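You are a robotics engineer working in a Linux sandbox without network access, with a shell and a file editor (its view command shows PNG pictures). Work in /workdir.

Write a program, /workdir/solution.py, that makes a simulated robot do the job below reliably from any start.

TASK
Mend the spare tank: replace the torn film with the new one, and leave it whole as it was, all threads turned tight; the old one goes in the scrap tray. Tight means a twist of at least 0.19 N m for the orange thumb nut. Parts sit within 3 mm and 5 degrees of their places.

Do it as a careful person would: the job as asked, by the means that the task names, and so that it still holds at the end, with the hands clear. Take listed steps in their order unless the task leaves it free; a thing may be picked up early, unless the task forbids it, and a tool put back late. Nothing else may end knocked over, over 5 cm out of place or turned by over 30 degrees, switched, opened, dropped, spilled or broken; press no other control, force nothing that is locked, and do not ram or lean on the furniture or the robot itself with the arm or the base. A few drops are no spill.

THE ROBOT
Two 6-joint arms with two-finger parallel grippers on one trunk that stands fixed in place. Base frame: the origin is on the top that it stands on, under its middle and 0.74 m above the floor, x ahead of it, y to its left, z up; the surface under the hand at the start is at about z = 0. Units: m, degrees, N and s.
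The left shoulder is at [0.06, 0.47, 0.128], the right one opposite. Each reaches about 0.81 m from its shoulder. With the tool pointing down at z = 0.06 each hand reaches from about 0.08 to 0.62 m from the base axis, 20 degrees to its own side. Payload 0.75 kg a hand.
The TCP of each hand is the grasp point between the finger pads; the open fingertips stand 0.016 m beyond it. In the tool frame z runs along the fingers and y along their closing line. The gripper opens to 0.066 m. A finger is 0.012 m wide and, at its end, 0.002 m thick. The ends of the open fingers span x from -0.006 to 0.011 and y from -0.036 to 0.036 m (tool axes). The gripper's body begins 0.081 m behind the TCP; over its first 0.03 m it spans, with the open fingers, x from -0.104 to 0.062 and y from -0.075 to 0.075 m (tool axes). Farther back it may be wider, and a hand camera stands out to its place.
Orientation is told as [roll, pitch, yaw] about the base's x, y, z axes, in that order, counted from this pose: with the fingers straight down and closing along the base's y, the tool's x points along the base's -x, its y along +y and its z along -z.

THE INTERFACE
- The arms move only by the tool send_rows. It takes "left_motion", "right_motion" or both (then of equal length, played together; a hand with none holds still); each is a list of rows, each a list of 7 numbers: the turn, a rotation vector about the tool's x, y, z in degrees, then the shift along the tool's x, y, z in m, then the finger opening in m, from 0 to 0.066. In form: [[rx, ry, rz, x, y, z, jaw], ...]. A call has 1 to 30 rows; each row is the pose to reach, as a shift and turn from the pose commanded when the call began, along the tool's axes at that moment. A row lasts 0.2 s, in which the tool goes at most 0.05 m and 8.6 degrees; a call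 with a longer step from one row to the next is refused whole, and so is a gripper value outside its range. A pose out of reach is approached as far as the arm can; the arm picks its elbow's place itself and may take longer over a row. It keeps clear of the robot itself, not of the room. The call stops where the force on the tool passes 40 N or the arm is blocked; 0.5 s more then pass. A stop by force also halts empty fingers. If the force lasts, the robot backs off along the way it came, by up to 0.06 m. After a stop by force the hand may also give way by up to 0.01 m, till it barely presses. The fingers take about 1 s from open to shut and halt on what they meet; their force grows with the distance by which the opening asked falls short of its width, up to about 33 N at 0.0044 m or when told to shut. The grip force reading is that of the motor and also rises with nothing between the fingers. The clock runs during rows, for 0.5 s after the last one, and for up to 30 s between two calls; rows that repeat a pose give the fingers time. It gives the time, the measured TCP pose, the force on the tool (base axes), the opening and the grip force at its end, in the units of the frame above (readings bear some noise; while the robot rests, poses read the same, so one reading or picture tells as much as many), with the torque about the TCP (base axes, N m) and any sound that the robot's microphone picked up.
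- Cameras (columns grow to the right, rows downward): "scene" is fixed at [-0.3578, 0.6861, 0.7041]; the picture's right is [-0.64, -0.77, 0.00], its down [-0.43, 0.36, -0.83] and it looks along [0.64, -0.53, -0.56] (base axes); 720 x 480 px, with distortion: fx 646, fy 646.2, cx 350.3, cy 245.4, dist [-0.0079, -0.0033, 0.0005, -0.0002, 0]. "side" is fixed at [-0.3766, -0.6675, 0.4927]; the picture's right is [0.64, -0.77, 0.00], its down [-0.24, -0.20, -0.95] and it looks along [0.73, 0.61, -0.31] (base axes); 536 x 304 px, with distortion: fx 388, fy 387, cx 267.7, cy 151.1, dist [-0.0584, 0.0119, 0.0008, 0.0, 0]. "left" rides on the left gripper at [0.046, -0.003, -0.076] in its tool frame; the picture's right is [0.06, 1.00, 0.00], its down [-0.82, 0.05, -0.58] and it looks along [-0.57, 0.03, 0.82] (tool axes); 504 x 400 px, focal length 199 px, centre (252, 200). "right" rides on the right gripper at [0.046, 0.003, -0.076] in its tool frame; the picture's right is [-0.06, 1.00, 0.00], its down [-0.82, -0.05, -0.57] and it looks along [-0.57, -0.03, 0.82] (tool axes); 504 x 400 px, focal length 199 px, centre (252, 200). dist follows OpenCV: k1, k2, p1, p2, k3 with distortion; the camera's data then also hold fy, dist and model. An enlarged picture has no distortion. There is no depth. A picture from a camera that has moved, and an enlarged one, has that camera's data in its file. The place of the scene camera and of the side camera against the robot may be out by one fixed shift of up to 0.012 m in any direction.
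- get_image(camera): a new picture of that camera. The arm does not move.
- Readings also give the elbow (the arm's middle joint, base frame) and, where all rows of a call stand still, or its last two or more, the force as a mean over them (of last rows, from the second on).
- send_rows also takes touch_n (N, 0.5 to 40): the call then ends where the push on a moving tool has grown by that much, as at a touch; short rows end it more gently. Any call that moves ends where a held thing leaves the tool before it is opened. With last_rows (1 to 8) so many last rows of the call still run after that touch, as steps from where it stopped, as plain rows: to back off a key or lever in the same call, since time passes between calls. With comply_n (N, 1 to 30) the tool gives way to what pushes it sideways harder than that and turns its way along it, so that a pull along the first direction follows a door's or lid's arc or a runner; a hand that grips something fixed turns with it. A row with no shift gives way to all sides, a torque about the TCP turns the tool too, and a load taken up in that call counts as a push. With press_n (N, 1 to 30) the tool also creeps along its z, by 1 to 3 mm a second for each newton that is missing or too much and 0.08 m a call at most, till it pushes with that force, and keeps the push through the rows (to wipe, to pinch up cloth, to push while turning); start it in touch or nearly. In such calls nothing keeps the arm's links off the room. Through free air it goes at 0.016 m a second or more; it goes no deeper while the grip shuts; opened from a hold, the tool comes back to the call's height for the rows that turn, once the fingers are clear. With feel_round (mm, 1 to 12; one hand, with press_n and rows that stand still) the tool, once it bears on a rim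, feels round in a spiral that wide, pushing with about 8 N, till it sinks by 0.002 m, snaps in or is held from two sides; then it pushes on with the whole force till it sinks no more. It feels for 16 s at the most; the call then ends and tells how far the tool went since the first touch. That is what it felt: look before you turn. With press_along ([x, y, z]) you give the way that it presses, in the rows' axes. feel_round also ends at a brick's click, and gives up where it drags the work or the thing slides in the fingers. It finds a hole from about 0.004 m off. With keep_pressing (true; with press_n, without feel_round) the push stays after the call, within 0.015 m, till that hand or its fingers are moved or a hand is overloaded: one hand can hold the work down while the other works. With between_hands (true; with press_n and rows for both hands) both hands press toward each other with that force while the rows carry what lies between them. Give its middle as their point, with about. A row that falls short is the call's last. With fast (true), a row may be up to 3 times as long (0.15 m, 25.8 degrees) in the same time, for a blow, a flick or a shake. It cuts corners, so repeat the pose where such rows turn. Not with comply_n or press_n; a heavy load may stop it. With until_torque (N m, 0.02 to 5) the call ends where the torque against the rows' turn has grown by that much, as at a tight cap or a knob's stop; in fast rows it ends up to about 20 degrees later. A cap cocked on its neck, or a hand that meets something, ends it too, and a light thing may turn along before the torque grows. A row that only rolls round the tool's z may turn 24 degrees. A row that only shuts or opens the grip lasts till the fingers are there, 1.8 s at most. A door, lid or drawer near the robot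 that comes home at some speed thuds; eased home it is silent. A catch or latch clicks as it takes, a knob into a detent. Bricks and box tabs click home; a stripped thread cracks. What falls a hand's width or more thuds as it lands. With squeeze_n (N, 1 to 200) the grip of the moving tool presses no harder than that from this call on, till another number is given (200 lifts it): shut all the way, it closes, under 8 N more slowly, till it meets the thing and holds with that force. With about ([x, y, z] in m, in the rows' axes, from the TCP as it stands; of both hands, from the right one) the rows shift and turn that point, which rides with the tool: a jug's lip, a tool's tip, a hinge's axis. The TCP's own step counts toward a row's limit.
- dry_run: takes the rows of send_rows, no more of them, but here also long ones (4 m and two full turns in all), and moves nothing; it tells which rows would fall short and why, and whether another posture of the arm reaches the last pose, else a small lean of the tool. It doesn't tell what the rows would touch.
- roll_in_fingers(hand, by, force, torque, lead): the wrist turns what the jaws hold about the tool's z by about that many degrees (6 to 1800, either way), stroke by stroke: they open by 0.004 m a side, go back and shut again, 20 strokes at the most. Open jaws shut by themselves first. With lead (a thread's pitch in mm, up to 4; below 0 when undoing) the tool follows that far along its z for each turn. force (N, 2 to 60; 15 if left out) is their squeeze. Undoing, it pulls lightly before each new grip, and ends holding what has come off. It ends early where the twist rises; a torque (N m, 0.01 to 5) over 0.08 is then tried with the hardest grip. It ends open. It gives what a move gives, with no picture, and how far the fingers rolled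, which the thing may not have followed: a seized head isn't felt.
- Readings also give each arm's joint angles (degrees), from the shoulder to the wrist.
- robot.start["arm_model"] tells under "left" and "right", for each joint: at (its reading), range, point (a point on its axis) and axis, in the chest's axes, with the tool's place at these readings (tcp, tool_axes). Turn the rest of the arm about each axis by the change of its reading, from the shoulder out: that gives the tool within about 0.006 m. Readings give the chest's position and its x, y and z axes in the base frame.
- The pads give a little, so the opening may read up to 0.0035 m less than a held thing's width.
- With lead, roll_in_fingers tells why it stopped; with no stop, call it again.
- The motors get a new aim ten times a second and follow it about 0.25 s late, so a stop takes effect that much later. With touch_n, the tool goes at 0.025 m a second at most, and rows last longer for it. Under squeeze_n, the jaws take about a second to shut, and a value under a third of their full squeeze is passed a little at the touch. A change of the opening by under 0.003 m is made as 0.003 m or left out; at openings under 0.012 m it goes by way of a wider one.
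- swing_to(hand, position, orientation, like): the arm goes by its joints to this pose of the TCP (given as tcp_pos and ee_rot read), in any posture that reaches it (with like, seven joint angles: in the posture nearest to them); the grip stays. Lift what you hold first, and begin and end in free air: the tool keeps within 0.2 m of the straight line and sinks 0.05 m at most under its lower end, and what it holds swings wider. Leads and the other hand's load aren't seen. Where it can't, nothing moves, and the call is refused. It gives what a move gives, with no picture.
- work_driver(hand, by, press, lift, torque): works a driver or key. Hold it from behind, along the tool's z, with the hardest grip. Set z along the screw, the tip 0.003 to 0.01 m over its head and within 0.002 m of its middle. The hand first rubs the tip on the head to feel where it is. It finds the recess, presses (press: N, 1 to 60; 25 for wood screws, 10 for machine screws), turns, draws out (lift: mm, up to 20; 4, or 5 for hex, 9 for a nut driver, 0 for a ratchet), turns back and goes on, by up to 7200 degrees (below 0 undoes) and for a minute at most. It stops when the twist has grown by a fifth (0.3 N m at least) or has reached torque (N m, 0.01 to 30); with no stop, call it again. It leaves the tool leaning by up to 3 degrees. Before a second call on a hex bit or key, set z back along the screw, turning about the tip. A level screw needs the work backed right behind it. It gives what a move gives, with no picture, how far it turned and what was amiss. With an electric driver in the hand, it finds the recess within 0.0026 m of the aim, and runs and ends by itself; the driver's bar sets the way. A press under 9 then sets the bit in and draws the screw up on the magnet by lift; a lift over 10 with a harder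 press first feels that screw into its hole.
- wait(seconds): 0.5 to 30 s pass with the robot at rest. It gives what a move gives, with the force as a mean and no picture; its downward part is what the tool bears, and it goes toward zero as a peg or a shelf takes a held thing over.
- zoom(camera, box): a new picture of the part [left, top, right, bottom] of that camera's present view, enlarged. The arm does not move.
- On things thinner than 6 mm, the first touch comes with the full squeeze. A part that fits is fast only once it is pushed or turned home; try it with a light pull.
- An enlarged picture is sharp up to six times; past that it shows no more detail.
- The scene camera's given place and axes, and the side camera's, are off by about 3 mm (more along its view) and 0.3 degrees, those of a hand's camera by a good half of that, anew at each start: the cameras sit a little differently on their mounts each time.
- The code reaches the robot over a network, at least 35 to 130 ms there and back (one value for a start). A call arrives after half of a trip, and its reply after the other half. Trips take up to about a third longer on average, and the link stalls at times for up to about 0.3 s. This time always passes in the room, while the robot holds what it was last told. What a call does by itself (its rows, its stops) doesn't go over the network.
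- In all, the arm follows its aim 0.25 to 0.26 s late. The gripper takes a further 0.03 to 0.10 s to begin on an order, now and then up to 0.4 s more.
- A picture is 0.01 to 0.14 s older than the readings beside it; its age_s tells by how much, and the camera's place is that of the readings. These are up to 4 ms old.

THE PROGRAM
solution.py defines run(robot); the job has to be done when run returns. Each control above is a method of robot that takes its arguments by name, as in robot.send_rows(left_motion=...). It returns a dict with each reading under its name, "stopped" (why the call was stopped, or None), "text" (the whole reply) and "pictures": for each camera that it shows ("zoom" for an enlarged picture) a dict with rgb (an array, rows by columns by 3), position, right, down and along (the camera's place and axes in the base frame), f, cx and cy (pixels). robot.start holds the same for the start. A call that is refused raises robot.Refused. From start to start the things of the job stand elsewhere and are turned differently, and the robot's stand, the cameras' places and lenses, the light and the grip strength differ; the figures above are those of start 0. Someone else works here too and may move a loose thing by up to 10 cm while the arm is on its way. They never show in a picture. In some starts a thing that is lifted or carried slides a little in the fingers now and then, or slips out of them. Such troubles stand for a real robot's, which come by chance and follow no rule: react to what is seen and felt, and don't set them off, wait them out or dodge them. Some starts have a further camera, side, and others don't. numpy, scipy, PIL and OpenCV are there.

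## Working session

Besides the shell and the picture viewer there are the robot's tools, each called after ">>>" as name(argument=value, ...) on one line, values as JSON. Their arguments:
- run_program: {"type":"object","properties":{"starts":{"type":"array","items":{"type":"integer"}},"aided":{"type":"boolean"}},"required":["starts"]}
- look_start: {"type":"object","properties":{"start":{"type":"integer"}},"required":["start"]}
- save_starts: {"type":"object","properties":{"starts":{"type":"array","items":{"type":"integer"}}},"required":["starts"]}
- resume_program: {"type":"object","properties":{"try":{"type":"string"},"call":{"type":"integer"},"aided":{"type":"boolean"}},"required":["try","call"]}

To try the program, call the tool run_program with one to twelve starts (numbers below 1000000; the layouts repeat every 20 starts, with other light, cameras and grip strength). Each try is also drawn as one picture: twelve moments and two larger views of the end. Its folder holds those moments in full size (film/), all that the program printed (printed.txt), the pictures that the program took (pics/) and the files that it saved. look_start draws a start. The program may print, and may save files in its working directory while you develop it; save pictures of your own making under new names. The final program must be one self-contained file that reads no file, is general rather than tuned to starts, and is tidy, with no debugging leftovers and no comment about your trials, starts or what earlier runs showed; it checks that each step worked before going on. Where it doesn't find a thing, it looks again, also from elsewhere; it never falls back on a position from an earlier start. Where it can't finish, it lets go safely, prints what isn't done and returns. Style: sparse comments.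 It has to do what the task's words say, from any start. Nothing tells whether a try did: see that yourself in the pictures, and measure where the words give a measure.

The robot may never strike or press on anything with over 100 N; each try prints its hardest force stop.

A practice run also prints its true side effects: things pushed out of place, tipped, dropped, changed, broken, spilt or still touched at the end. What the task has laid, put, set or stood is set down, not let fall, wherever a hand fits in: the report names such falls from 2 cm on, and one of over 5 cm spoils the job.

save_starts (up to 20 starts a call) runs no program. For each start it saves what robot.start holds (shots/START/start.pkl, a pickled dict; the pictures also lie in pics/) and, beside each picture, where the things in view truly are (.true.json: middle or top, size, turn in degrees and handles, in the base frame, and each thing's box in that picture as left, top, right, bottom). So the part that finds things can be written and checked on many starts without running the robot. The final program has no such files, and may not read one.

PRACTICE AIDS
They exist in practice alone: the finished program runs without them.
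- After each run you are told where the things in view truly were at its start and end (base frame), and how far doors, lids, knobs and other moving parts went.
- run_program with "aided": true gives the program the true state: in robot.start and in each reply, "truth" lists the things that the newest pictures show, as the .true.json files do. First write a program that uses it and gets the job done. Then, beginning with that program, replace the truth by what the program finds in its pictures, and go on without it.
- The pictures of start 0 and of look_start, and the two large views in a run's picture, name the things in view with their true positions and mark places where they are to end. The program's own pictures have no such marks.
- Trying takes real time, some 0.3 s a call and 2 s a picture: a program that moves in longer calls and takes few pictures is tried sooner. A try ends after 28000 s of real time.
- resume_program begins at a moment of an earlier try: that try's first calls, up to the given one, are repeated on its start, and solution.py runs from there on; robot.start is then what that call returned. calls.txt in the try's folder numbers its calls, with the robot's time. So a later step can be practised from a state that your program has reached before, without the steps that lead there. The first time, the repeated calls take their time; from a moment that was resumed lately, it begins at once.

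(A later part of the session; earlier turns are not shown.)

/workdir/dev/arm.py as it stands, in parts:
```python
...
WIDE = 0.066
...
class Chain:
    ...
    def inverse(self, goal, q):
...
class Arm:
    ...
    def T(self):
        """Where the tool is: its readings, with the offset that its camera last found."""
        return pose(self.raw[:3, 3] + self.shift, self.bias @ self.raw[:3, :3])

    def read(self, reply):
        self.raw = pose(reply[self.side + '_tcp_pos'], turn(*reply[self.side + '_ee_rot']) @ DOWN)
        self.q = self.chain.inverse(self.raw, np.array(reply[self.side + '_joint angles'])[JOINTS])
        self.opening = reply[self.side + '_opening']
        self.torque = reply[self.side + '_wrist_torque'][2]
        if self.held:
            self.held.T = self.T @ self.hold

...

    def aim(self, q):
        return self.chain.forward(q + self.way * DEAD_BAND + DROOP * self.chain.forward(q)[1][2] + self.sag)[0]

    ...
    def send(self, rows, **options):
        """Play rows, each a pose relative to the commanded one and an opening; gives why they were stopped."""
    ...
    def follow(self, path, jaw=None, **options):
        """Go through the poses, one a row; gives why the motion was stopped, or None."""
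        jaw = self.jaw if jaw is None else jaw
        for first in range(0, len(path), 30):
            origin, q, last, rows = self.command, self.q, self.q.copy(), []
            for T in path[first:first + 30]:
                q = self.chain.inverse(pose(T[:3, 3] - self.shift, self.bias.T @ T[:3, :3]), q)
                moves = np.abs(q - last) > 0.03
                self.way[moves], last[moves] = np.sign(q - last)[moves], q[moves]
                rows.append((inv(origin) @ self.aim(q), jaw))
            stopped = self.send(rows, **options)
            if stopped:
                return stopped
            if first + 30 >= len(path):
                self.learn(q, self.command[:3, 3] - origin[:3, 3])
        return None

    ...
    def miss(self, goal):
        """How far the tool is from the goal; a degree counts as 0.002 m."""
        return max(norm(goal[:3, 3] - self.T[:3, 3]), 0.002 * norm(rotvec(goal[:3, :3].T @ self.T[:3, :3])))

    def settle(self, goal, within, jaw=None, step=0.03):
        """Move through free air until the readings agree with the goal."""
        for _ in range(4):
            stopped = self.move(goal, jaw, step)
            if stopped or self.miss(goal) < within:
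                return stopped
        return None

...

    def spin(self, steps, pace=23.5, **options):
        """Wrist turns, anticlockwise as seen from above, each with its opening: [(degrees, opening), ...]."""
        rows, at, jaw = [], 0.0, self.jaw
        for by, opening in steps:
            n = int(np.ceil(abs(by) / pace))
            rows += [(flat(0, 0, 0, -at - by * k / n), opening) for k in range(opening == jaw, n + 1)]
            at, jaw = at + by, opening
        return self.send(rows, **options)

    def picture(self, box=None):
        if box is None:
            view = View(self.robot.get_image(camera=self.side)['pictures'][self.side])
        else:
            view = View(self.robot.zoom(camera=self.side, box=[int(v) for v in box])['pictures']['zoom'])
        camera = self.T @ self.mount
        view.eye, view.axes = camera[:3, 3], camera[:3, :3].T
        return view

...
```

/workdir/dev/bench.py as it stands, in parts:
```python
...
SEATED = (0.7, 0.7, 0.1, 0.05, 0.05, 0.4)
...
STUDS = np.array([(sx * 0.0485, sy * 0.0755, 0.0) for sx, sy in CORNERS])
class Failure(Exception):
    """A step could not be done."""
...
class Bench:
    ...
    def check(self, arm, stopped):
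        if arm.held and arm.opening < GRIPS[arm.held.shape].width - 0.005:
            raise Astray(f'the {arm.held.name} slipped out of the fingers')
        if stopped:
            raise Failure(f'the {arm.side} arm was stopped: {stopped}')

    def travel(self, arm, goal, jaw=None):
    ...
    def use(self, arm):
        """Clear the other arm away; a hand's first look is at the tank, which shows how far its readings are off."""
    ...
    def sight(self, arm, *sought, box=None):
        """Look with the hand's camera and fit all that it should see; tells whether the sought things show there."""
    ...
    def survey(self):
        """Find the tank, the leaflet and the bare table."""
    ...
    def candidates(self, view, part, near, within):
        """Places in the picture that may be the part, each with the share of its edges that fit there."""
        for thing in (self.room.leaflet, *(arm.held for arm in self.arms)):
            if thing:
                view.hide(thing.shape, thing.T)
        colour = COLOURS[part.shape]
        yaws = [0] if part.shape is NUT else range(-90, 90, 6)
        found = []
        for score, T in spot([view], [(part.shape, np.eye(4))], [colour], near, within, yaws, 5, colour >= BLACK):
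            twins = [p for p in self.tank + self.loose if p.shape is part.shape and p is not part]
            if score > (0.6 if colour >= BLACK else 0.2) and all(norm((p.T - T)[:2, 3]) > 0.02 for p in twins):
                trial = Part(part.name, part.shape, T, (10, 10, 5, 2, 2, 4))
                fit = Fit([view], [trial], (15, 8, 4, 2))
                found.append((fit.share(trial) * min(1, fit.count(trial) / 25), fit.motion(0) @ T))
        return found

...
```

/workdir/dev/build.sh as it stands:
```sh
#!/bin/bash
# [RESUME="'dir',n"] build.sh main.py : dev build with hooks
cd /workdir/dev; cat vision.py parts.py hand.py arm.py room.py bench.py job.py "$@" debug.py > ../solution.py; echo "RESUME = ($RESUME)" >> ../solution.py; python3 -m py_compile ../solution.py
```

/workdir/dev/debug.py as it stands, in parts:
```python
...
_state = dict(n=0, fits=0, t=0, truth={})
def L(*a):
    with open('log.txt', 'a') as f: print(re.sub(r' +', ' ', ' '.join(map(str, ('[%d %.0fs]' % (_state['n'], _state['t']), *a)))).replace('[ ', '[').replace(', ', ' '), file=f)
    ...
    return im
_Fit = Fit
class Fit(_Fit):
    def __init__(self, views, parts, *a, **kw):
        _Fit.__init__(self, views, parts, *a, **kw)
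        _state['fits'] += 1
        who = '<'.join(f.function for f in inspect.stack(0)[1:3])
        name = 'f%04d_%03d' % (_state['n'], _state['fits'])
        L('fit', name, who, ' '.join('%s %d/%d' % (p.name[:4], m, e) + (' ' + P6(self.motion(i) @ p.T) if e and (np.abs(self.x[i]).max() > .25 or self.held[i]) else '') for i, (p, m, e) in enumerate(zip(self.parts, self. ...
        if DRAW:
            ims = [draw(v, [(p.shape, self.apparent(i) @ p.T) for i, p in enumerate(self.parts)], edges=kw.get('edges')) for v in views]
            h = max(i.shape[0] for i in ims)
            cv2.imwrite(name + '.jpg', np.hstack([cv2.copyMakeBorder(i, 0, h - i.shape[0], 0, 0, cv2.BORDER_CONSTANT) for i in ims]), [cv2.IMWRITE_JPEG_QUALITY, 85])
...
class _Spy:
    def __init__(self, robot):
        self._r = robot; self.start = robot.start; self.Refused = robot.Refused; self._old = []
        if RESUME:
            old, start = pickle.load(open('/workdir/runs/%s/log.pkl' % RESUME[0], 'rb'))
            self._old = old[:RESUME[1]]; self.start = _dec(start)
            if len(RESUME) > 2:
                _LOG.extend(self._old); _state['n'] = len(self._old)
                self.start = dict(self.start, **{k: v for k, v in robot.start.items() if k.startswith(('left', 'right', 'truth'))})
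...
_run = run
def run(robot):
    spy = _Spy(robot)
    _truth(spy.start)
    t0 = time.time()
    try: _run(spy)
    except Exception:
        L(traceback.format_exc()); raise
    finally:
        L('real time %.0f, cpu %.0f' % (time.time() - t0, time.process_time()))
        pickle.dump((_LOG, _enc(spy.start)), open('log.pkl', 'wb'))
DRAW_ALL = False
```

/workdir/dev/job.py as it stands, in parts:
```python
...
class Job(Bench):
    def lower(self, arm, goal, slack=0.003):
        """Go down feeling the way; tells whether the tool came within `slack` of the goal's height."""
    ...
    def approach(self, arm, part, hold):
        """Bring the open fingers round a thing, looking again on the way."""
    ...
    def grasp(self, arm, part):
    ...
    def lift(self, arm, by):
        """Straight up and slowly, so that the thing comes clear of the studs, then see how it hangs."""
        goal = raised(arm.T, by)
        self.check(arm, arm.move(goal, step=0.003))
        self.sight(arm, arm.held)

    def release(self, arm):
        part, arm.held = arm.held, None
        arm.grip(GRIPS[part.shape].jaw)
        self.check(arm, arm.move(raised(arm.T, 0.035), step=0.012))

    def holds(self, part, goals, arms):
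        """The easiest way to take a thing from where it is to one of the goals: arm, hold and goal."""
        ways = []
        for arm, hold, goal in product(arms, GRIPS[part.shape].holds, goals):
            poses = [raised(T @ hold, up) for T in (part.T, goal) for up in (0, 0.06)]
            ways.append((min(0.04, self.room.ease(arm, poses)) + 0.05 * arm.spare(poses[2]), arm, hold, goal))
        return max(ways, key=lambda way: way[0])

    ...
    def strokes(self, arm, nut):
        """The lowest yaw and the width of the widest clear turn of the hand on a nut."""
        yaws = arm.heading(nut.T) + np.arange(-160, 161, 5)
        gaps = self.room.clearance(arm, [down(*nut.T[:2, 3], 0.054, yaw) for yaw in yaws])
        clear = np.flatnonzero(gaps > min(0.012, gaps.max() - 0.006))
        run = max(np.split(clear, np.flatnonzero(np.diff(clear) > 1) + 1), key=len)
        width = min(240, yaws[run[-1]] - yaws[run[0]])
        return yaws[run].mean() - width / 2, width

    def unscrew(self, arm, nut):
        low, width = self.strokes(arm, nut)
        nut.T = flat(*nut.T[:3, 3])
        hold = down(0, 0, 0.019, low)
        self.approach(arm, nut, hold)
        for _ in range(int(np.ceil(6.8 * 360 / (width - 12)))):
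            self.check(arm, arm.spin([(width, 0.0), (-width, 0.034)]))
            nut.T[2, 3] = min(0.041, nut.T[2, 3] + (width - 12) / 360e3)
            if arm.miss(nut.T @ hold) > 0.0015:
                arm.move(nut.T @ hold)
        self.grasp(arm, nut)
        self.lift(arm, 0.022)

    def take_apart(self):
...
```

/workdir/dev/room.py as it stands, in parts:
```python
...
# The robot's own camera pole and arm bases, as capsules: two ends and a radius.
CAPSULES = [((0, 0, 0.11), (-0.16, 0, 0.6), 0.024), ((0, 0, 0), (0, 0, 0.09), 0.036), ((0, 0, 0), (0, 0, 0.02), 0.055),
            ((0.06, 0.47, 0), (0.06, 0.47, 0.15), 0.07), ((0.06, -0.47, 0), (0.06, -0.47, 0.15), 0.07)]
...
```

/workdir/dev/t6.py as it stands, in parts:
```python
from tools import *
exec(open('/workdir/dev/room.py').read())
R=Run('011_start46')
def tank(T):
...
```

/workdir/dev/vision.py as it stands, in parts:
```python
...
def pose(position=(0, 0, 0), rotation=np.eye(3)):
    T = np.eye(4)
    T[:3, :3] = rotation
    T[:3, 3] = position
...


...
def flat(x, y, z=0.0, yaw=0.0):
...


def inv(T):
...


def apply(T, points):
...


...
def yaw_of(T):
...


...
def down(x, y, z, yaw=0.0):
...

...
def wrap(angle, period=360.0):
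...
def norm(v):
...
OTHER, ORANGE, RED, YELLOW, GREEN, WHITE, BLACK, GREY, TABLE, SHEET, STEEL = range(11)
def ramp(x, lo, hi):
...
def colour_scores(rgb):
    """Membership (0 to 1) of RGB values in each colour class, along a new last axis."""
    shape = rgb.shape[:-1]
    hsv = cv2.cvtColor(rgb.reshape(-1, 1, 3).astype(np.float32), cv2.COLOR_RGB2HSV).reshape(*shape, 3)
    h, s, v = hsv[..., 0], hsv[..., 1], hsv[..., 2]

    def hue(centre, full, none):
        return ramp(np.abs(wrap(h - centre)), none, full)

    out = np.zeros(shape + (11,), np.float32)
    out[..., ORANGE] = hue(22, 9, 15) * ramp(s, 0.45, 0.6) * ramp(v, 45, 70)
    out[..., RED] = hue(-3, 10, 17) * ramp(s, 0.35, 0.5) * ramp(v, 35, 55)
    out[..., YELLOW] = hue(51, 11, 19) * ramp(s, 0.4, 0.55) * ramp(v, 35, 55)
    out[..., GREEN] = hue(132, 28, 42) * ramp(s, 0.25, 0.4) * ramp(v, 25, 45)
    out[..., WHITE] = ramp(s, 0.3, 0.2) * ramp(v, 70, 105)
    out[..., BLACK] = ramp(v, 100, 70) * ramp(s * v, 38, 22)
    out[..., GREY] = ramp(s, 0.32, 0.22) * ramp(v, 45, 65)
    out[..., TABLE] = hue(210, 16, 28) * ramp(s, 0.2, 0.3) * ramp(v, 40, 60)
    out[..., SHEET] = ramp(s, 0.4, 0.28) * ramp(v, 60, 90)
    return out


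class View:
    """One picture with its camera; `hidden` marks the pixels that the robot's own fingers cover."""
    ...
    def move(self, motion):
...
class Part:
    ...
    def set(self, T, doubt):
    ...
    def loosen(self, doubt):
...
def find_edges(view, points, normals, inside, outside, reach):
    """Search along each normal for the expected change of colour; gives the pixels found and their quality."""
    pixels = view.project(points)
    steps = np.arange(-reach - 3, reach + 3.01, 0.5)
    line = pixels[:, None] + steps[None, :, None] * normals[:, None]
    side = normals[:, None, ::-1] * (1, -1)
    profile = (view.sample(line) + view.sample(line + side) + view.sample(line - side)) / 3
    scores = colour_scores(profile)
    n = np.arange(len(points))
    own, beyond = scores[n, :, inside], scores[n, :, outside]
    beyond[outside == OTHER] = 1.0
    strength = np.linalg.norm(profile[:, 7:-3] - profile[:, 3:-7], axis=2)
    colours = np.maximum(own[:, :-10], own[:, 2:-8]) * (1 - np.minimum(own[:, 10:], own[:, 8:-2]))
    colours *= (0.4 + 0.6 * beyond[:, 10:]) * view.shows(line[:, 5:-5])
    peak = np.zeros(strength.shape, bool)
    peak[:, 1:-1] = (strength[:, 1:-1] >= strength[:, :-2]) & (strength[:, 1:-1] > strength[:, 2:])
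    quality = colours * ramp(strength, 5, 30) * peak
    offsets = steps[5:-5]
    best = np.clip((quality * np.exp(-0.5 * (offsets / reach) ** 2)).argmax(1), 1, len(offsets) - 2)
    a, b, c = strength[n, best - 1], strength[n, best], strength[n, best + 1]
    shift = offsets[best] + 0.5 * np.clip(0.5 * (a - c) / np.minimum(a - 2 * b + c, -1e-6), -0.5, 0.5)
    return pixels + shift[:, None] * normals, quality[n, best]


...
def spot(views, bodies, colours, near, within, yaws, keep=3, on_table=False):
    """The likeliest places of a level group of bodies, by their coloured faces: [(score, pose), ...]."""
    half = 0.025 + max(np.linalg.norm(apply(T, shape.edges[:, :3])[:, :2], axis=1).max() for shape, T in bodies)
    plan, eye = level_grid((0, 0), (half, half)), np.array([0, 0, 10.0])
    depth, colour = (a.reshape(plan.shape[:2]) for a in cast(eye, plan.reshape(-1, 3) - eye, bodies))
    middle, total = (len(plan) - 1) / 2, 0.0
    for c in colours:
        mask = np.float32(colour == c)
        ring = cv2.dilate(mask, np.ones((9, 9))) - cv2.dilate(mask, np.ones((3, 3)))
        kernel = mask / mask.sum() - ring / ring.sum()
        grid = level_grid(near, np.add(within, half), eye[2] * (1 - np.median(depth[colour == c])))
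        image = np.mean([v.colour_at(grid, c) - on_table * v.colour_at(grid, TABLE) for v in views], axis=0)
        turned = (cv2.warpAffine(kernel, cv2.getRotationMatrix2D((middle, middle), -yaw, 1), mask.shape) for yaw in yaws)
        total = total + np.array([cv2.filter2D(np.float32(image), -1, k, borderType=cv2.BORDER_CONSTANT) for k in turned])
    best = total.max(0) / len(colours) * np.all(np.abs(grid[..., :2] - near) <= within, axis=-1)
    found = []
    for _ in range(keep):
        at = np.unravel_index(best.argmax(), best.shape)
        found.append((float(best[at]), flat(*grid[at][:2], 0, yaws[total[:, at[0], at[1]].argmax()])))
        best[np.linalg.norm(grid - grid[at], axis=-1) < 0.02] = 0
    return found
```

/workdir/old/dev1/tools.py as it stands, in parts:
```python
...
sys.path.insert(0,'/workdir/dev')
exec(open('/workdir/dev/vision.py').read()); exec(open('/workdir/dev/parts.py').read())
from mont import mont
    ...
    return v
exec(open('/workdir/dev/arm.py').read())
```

View /tmp/m.png

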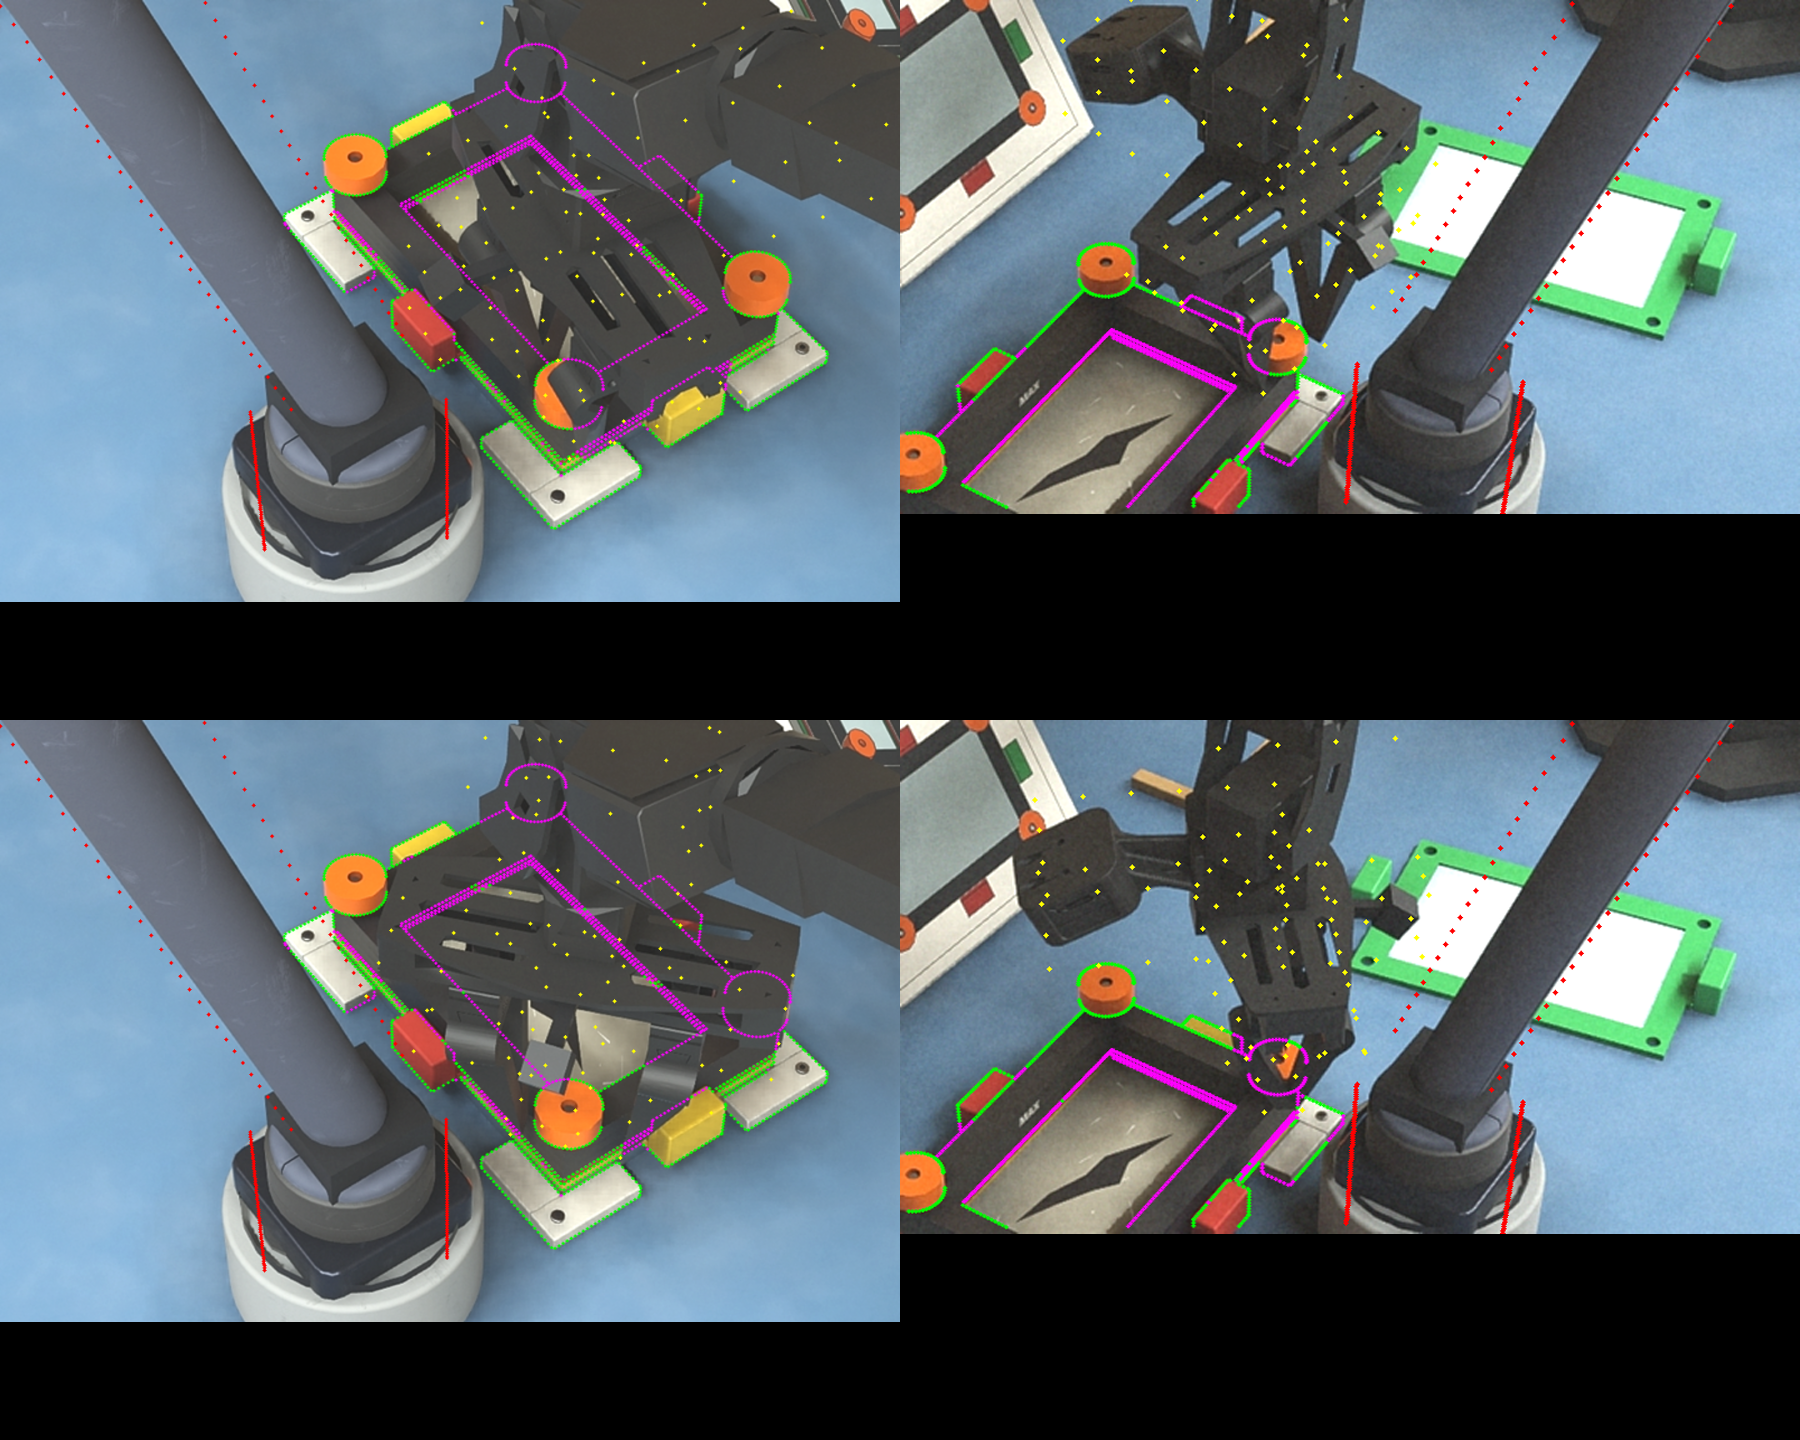

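```bash
cd /workdir; python3 - <<'E'
def sub(f,a,b,n=1):
    s=open(f).read(); assert a in s,(f,a); open(f,'w').write(s.replace(a,b,n))
v='dev/vision.py'
sub(v,"hue(22, 9, 15) * ramp(s, 0.45, 0.6)","hue(22, 9, 15) * ramp(s, 0.3, 0.5)")
sub(v,"hue(-3, 10, 17) * ramp(s, 0.35, 0.5)","hue(-3, 10, 17) * ramp(s, 0.25, 0.45)")
sub(v,"hue(51, 11, 19) * ramp(s, 0.4, 0.55)","hue(51, 11, 19) * ramp(s, 0.3, 0.5)")
sub(v,"hue(132, 28, 42) * ramp(s, 0.25, 0.4)","hue(132, 28, 42) * ramp(s, 0.18, 0.35)")
sub(v,"ramp(v, 100, 70) * ramp(s * v, 38, 22)","ramp(np.log(v + 1), 5.2, 4.0) * ramp(s * v, 40, 22)")
sub(v,"hue(210, 16, 28) * ramp(s, 0.2, 0.3)","hue(210, 16, 28) * ramp(s, 0.15, 0.27)")
sub(v,"""    colours = np.maximum(own[:, :-10], own[:, 2:-8]) * (1 - np.minimum(own[:, 10:], own[:, 8:-2]))
""","""    colours = ramp(np.maximum(own[:, :-10], own[:, 2:-8]) - np.minimum(own[:, 10:], own[:, 8:-2]), 0.05, 0.6)
""")
r='dev/room.py'
sub(r,"[((0, 0, 0.11), (-0.16, 0, 0.6), 0.024), ((0, 0, 0), (0, 0, 0.09), 0.036), ((0, 0, 0), (0, 0, 0.02), 0.055),","[((0.004, 0, 0.09), (-0.18, 0, 0.6), 0.019), ((0, 0, 0), (0, 0, 0.075), 0.036), ((0, 0, 0), (0, 0, 0.025), 0.055),")
a='dev/arm.py'
s=open(a).read(); i=s.index("    def spin(self"); j=s.index("    def picture(self")
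s=s[:i]+'''    def spin(self, start, steps, pace=23.5, **options):
        """Wrist turns from a pose, anticlockwise as seen from above, each with its opening: [(degrees, opening), ...]."""
        self.way[:] = 0
        origin = inv(self.command) @ self.aim(self.joints(start, self.q))
        rows, at, jaw = [], 0.0, self.jaw
        for by, opening in steps:
            n = int(np.ceil(abs(by) / pace))
            rows += [(origin @ flat(0, 0, 0, -at - by * k / n), opening) for k in range(opening == jaw, n + 1)]
            at, jaw = at + by, opening
        return self.send(rows, **options)

'''+s[j:]
s=s.replace("q = self.chain.inverse(pose(T[:3, 3] - self.shift, self.bias.T @ T[:3, :3]), q)","q = self.joints(T, q)")
s=s.replace("    def aim(self, q):","""    def joints(self, T, near):
        return self.chain.inverse(pose(T[:3, 3] - self.shift, self.bias.T @ T[:3, :3]), near)

    def aim(self, q):""")
open(a,'w').write(s)
j='dev/job.py'
sub(j,"""        clear = np.flatnonzero(gaps > min(0.012, gaps.max() - 0.006))
        run = max(np.split(clear, np.flatnonzero(np.diff(clear) > 1) + 1), key=len)
        width = min(240, yaws[run[-1]] - yaws[run[0]])
        return yaws[run].mean() - width / 2, width
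""","""        for least in (0.012, 0.008, 0.005, 0.002):
            clear = np.flatnonzero(gaps > least)
            run = max(np.split(clear, np.flatnonzero(np.diff(clear) > 1) + 1), key=len)
            width = min(240, 5 * (len(run) - 1))
            if width >= 80:
                return yaws[run].mean() - width / 2, width
        raise Failure('there is no room to turn a nut')
""")
sub(j,"""            self.check(arm, arm.spin([(width, 0.0), (-width, 0.034)]))
            nut.T[2, 3] = min(0.041, nut.T[2, 3] + (width - 12) / 360e3)
            if arm.miss(nut.T @ hold) > 0.0015:
                arm.move(nut.T @ hold)
        self.grasp(arm, nut)
        self.lift(arm, 0.022)
""","""            self.check(arm, arm.spin(nut.T @ hold, [(width, 0.0), (-width, 0.034)]))
            nut.T[2, 3] = min(0.041, nut.T[2, 3] + (width - 12) / 360e3)
        nut.loosen((0.3, 0.3, 2, 0, 0, 0))
        self.sight(arm, nut, box=(168, 100, 336, 233))
        L('NUT height', nut.T[2, 3])
        self.grasp(arm, nut)
        self.lift(arm, 0.022)
""")
sub(j,"""        self.check(arm, arm.move(goal, step=0.003))
""","""        self.check(arm, arm.move(goal, step=0.003, touch_n=8))
""")
sub(j,"""

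def run(robot):
    job = Job(robot)
    job.survey()
    job.take_apart()
""","""
    def offset(self, part, goal):
        \"\"\"How far each of the part's holes is from where it lies at the goal.\"\"\"
        return apply(part.T, STUDS) - apply(goal, STUDS)

    def lay(self, arm, height, yaw):
        \"\"\"Bring the held part's holes over the studs and let it down.\"\"\"
        part = arm.held

        def over(z):
            return self.plate.T @ flat(0, 0, z, yaw)

        self.travel(arm, over(0.07) @ inv(arm.hold) @ flat(-0.03, 0))
        self.sight(arm, *self.tank, part)
        for _ in range(4):
            for _ in range(4):
                self.check(arm, arm.settle(over(0.054) @ inv(arm.hold), 0.0005, step=0.015))
                self.sight(arm, *self.tank, part)
                L('OFFSET', self.offset(part, over(0.054)).ravel() * 1000)
                if np.abs(self.offset(part, over(0.054))[:, :2]).max() < 0.0007:
                    break
            self.lower(arm, over(0.037) @ inv(arm.hold))
            self.sight(arm, *self.tank, part)
            L('OFFSET down', self.offset(part, over(0.037)).ravel() * 1000)
            if apply(part.T, STUDS)[:, 2].max() < 0.044:
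                break
        else:
            raise Failure(f'the {part.name} does not go over the studs')
        self.lower(arm, over(height - 0.002) @ inv(arm.hold))
        self.release(arm)
        self.loose.remove(part)
        self.tank.append(part)
        part.set(over(height), (0.7, 0.7, 2, 1, 1, 0.4))
        self.sight(arm, *self.tank)
        L('SEATED', self.offset(part, over(height)).ravel() * 1000)
        part.set(flat(*part.T[:2, 3], height, yaw_of(part.T)), SEATED)

    def put_together(self):
        for part, height, yaws in ((self.new, 0.008, (0, 180)), (self.gasket, 0.012, (0,)), (self.rim, 0.015, (0,))):
            _, arm, hold, goal = self.holds(part, [self.plate.T @ flat(0, 0, height, yaw) for yaw in yaws], self.arms)
            self.use(arm)
            self.plate.loosen((0.5, 0.5, 0, 0, 0, 0.3))
            self.travel(arm, self.stops.T @ down(0, arm.sign * 0.03, 0.12, -90 * arm.sign), WIDE)
            self.sight(arm, *self.tank)
            part.loosen((3, 3, 0, 0, 0, 2))
            self.approach(arm, part, hold)
            self.grasp(arm, part)
            self.lift(arm, 0.025)
            self.lay(arm, height, 180 * (abs(wrap(yaw_of(inv(self.plate.T) @ goal))) > 90))


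def run(robot):
    job = Job(robot)
    job.survey()
    job.take_apart()
    job.put_together()
""")
sub('dev/bench.py',"yaws, 5, colour >= BLACK)","yaws, 3, colour >= BLACK)")
sub('dev/vision.py',"best[np.linalg.norm(grid - grid[at], axis=-1) < 0.02] = 0","best[np.linalg.norm(grid - grid[at], axis=-1) < 0.6 * half] = 0")
d='dev/debug.py'
sub(d,"""        _Fit.__init__(self, views, parts, *a, **kw)
""","""        _Fit.__init__(self, views, parts, *a, **kw)
        if 'edges' not in kw and getattr(views[0], 'call', None):
            v = views[0]; names = {id(s): n for n, s in globals().items() if isinstance(s, Shape)}
            _FITS.append(dict(call=v.call, eye=v.eye, axes=v.axes, hidden=cv2.imencode('.png', v.hidden)[1], parts=[(p.name, names[id(p.shape)], p.T.copy(), p.cov.copy(), h) for p, h in zip(self.parts, self.held)], arm=self.arm and (self.arm.T, self.arm.cov), reaches=a[0], first={self.movers.index(k): M for k, M in (a[2] if len(a) > 2 else {}).items()}, x=self.x, matched=self.matched, expected=self.expected, who=inspect.stack(0)[1].function))
""")
sub(d,"_Fit = Fit\n","""_Fit = Fit
_FITS = []
_view_init = View.__init__
def _vi(self, picture): _view_init(self, picture); self.call = _state['n']
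View.__init__ = _vi
""")
sub(d,"open('log.pkl', 'wb'))","open('log.pkl', 'wb')); pickle.dump(_FITS, open('fits.pkl', 'wb'))")
E
dev/build.sh
```

```text
(no output)
```

>>> run_program(starts=[40,46,53,59], aided=true)

```text
start 40: the program crashed; ended at 112 s after 46 calls; force stops 0; side effects: none; picture: runs/012_start40/film.png
truly, at the start (base frame, m): new film middle [0.47, -0.322, 0.01], turned 95.0 degrees; red gasket middle [0.24, 0.06, 0.021], turned -90.0 degrees; black tank rim middle [0.24, 0.06, 0.025], turned -90.0 degrees; orange thumb nut middle [0.191, 0.136, 0.042], turned -90.0 degrees; orange thumb nut middle [0.192, -0.015, 0.042], turned -90.0 degrees; orange thumb nut middle [0.288, 0.136, 0.042], turned -90.0 degrees; orange thumb nut middle [0.289, -0.015, 0.042], turned -90.0 degrees; torn film middle [0.24, 0.06, 0.018], turned -90.0 degrees; scrap top [0.365, 0.43, 0.004], turned -90.0 degrees; leaflet middle [0.449, 0.053, 0.133], turned -87.0 degrees; steel bottom plate middle [0.24, 0.06, 0.024], turned -90.0 degrees; scrap tray middle [0.365, 0.43, 0.015], turned -90.0 degrees; wooden rest middle [0.35, -0.28, 0.004], turned -90.0 degrees
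truly, at the end (base frame, m): new film middle [0.47, -0.322, 0.01], turned 95.0 degrees; red gasket middle [0.24, 0.06, 0.021], turned -90.0 degrees; black tank rim middle [0.24, 0.06, 0.025], turned -90.0 degrees; orange thumb nut middle [0.191, 0.135, 0.042], turned -90.0 degrees; orange thumb nut middle [0.194, -0.088, 0.008], turned -122.0 degrees; orange thumb nut middle [0.288, 0.136, 0.042], turned -90.0 degrees; orange thumb nut middle [0.289, -0.015, 0.042], turned -90.0 degrees; torn film middle [0.24, 0.06, 0.018], turned -90.0 degrees; scrap top [0.365, 0.43, 0.004], turned -90.0 degrees; steel bottom plate middle [0.24, 0.06, 0.024], turned -90.0 degrees; wooden rest middle [0.35, -0.28, 0.004], turned -90.0 degrees; scrap tray middle [0.365, 0.43, 0.015], turned -90.0 degrees; leaflet middle [0.449, 0.053, 0.133], turned -87.0 degrees
Traceback (most recent call last):
  File "solution.py", line 1327, in run
    try: _run(spy)
         ~~~~^^^^^
  File "solution.py", line 1231, in run
    job.take_apart()
    ~~~~~~~~~~~~~~^^
  File "solution.py", line 1163, in take_apart
    self.set_down(hand, place)
    ~~~~~~~~~~~~~^^^^^^^^^^^^^
  File "solution.py", line 1118, in set_down
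    self.travel(arm, raised(goal @ inv(arm.hold), max(0.045, HOVER - (goal @ inv(arm.hold))[2, 3])))
    ~~~~~~~~~~~^^^^^^^^^^^^^^^^^^^^^^^^^^^^^^^^^^^^^^^^^^^^^^^^^^^^^^^^^^^^^^^^^^^^^^^^^^^^^^^^^^^^^
  File "solution.py", line 889, in travel
    self.check(arm, arm.move(T, jaw))
    ~~~~~~~~~~^^^^^^^^^^^^^^^^^^^^^^^
  File "solution.py", line 878, in check
    raise Astray(f'the {arm.held.name} slipped out of the fingers')
<run_path>.Astray: the nut slipped out of the fingers

start 46: the program crashed; ended at 452 s after 177 calls; force stops 0; side effects: none; picture: runs/012_start46/film.png
truly, at the start (base frame, m): new film middle [0.049, -0.204, 0.01], turned 10.0 degrees; red gasket middle [0.14, 0.06, 0.021], turned -90.0 degrees; black tank rim middle [0.14, 0.06, 0.025], turned -90.0 degrees; orange thumb nut middle [0.091, 0.136, 0.042], turned -90.0 degrees; orange thumb nut middle [0.091, -0.015, 0.042], turned -90.0 degrees; orange thumb nut middle [0.188, 0.136, 0.042], turned -90.0 degrees; orange thumb nut middle [0.188, -0.015, 0.042], turned -90.0 degrees; torn film middle [0.14, 0.06, 0.018], turned -90.0 degrees; scrap top [0.265, 0.43, 0.004], turned -90.0 degrees; leaflet middle [0.393, 0.063, 0.133], turned -93.0 degrees; scrap tray middle [0.265, 0.43, 0.015], turned -90.0 degrees; steel bottom plate middle [0.14, 0.06, 0.024], turned -90.0 degrees; wooden rest middle [0.25, -0.28, 0.004], turned -90.0 degrees
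truly, at the end (base frame, m): new film middle [0.049, -0.204, 0.01], turned 10.0 degrees; red gasket middle [0.14, 0.06, 0.021], turned -90.0 degrees; black tank rim middle [0.14, 0.06, 0.025], turned -90.0 degrees; orange thumb nut middle [0.092, 0.233, 0.008], turned -130.0 degrees; orange thumb nut middle [0.191, -0.114, 0.008], turned 172.0 degrees; orange thumb nut middle [0.187, 0.232, 0.008], turned -136.0 degrees; orange thumb nut middle [0.316, -0.271, 0.008], turned -126.0 degrees; torn film middle [0.14, 0.06, 0.018], turned -90.0 degrees; scrap top [0.265, 0.43, 0.004], turned -90.0 degrees; steel bottom plate middle [0.14, 0.06, 0.024], turned -90.0 degrees; leaflet middle [0.393, 0.063, 0.133], turned -93.0 degrees; wooden rest middle [0.25, -0.28, 0.004], turned -90.0 degrees; scrap tray middle [0.265, 0.43, 0.015], turned -90.0 degrees
Traceback (most recent call last):
  File "solution.py", line 1327, in run
    try: _run(spy)
         ~~~~^^^^^
  File "solution.py", line 1231, in run
    job.take_apart()
    ~~~~~~~~~~~~~~^^
  File "solution.py", line 1166, in take_apart
    self.approach(arm, part, hold)
    ~~~~~~~~~~~~~^^^^^^^^^^^^^^^^^
  File "solution.py", line 1063, in approach
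    raise Astray(f'the {part.name} is not where it was')
<run_path>.Astray: the rim is not where it was

start 53: the program crashed; ended at 434 s after 162 calls; force stops 0; side effects: none; picture: runs/012_start53/film.png
truly, at the start (base frame, m): new film middle [0.418, -0.237, 0.018], turned 143.0 degrees; red gasket middle [0.29, 0.11, 0.021], turned -90.0 degrees; black tank rim middle [0.29, 0.11, 0.025], turned -90.0 degrees; orange thumb nut middle [0.241, 0.186, 0.042], turned -90.0 degrees; orange thumb nut middle [0.241, 0.035, 0.042], turned -90.0 degrees; orange thumb nut middle [0.338, 0.186, 0.042], turned -90.0 degrees; orange thumb nut middle [0.338, 0.035, 0.042], turned -90.0 degrees; torn film middle [0.29, 0.11, 0.018], turned -90.0 degrees; scrap top [0.415, 0.48, 0.004], turned -90.0 degrees; steel bottom plate middle [0.29, 0.11, 0.024], turned -90.0 degrees; leaflet middle [0.55, 0.111, 0.133], turned -92.0 degrees; wooden rest middle [0.4, -0.23, 0.004], turned -90.0 degrees; scrap tray middle [0.415, 0.48, 0.015], turned -90.0 degrees
truly, at the end (base frame, m): new film middle [0.418, -0.237, 0.018], turned 143.0 degrees; red gasket middle [0.29, 0.11, 0.021], turned -90.0 degrees; black tank rim middle [0.29, 0.11, 0.025], turned -90.0 degrees; orange thumb nut middle [0.242, 0.297, 0.008], turned -132.0 degrees; orange thumb nut middle [0.149, 0.037, 0.008], turned -105.0 degrees; orange thumb nut middle [0.34, 0.301, 0.008], turned -126.0 degrees; orange thumb nut middle [0.196, -0.059, 0.008], turned -126.0 degrees; torn film middle [0.29, 0.11, 0.018], turned -90.0 degrees; scrap top [0.415, 0.48, 0.004], turned -90.0 degrees; steel bottom plate middle [0.29, 0.11, 0.024], turned -90.0 degrees; leaflet middle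 [0.55, 0.111, 0.133], turned -92.0 degrees; wooden rest middle [0.4, -0.23, 0.004], turned -90.0 degrees; scrap tray middle [0.415, 0.48, 0.015], turned -90.0 degrees
Traceback (most recent call last):
  File "solution.py", line 1327, in run
    try: _run(spy)
         ~~~~^^^^^
  File "solution.py", line 1231, in run
    job.take_apart()
    ~~~~~~~~~~~~~~^^
  File "solution.py", line 1166, in take_apart
    self.approach(arm, part, hold)
    ~~~~~~~~~~~~~^^^^^^^^^^^^^^^^^
  File "solution.py", line 1063, in approach
    raise Astray(f'the {part.name} is not where it was')
<run_path>.Astray: the rim is not where it was

start 59: the program crashed; ended at 414 s after 157 calls; force stops 0; side effects: vr wall is still touched; picture: runs/012_start59/film.png
truly, at the start (base frame, m): new film middle [0.252, -0.32, 0.01], turned -46.0 degrees; red gasket middle [0.34, 0.01, 0.021], turned -90.0 degrees; black tank rim middle [0.34, 0.01, 0.025], turned -90.0 degrees; orange thumb nut middle [0.291, 0.086, 0.042], turned -90.0 degrees; orange thumb nut middle [0.291, -0.065, 0.042], turned -90.0 degrees; orange thumb nut middle [0.388, 0.086, 0.042], turned -90.0 degrees; orange thumb nut middle [0.388, -0.065, 0.042], turned -90.0 degrees; torn film middle [0.34, 0.01, 0.018], turned -90.0 degrees; scrap top [0.465, 0.38, 0.004], turned -90.0 degrees; steel bottom plate middle [0.34, 0.01, 0.024], turned -90.0 degrees; wooden rest middle [0.45, -0.33, 0.004], turned -90.0 degrees; leaflet middle [0.602, 0.01, 0.133], turned -92.0 degrees; scrap tray middle [0.465, 0.38, 0.015], turned -90.0 degrees
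truly, at the end (base frame, m): new film middle [0.252, -0.32, 0.01], turned -46.0 degrees; red gasket middle [0.338, 0.012, 0.021], turned -90.0 degrees; black tank rim middle [0.339, 0.011, 0.028], turned -90.0 degrees; orange thumb nut middle [0.194, 0.083, 0.008], turned -114.0 degrees; orange thumb nut middle [0.196, -0.063, 0.008], turned -110.0 degrees; orange thumb nut middle [0.393, 0.188, 0.008], turned -98.0 degrees; orange thumb nut middle [0.386, -0.165, 0.008], turned -119.0 degrees; torn film middle [0.338, 0.012, 0.018], turned -90.0 degrees; steel bottom plate middle [0.339, 0.011, 0.024], turned -90.0 degrees; leaflet middle [0.602, 0.01, 0.133], turned -92.0 degrees; wooden rest middle [0.45, -0.33, 0.004], turned -90.0 degrees; scrap tray middle [0.465, 0.38, 0.015], turned -90.0 degrees
Traceback (most recent call last):
  File "solution.py", line 1327, in run
    try: _run(spy)
         ~~~~^^^^^
  File "solution.py", line 1231, in run
    job.take_apart()
    ~~~~~~~~~~~~~~^^
  File "solution.py", line 1168, in take_apart
    self.lift(arm, 0.055)
    ~~~~~~~~~^^^^^^^^^^^^
  File "solution.py", line 1084, in lift
    self.check(arm, arm.move(goal, step=0.003, touch_n=8))
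    ~~~~~~~~~~^^^^^^^^^^^^^^^^^^^^^^^^^^^^^^^^^^^^^^^^^^^^
  File "solution.py", line 880, in check
    raise Failure(f'the {arm.side} arm was stopped: {stopped}')
<run_path>.Failure: the left arm was stopped: stopped in row 7 (left hand): the force on the tool changed by as much as was asked; the commanded pose now lies on the row's line, as far along as the tool got
```

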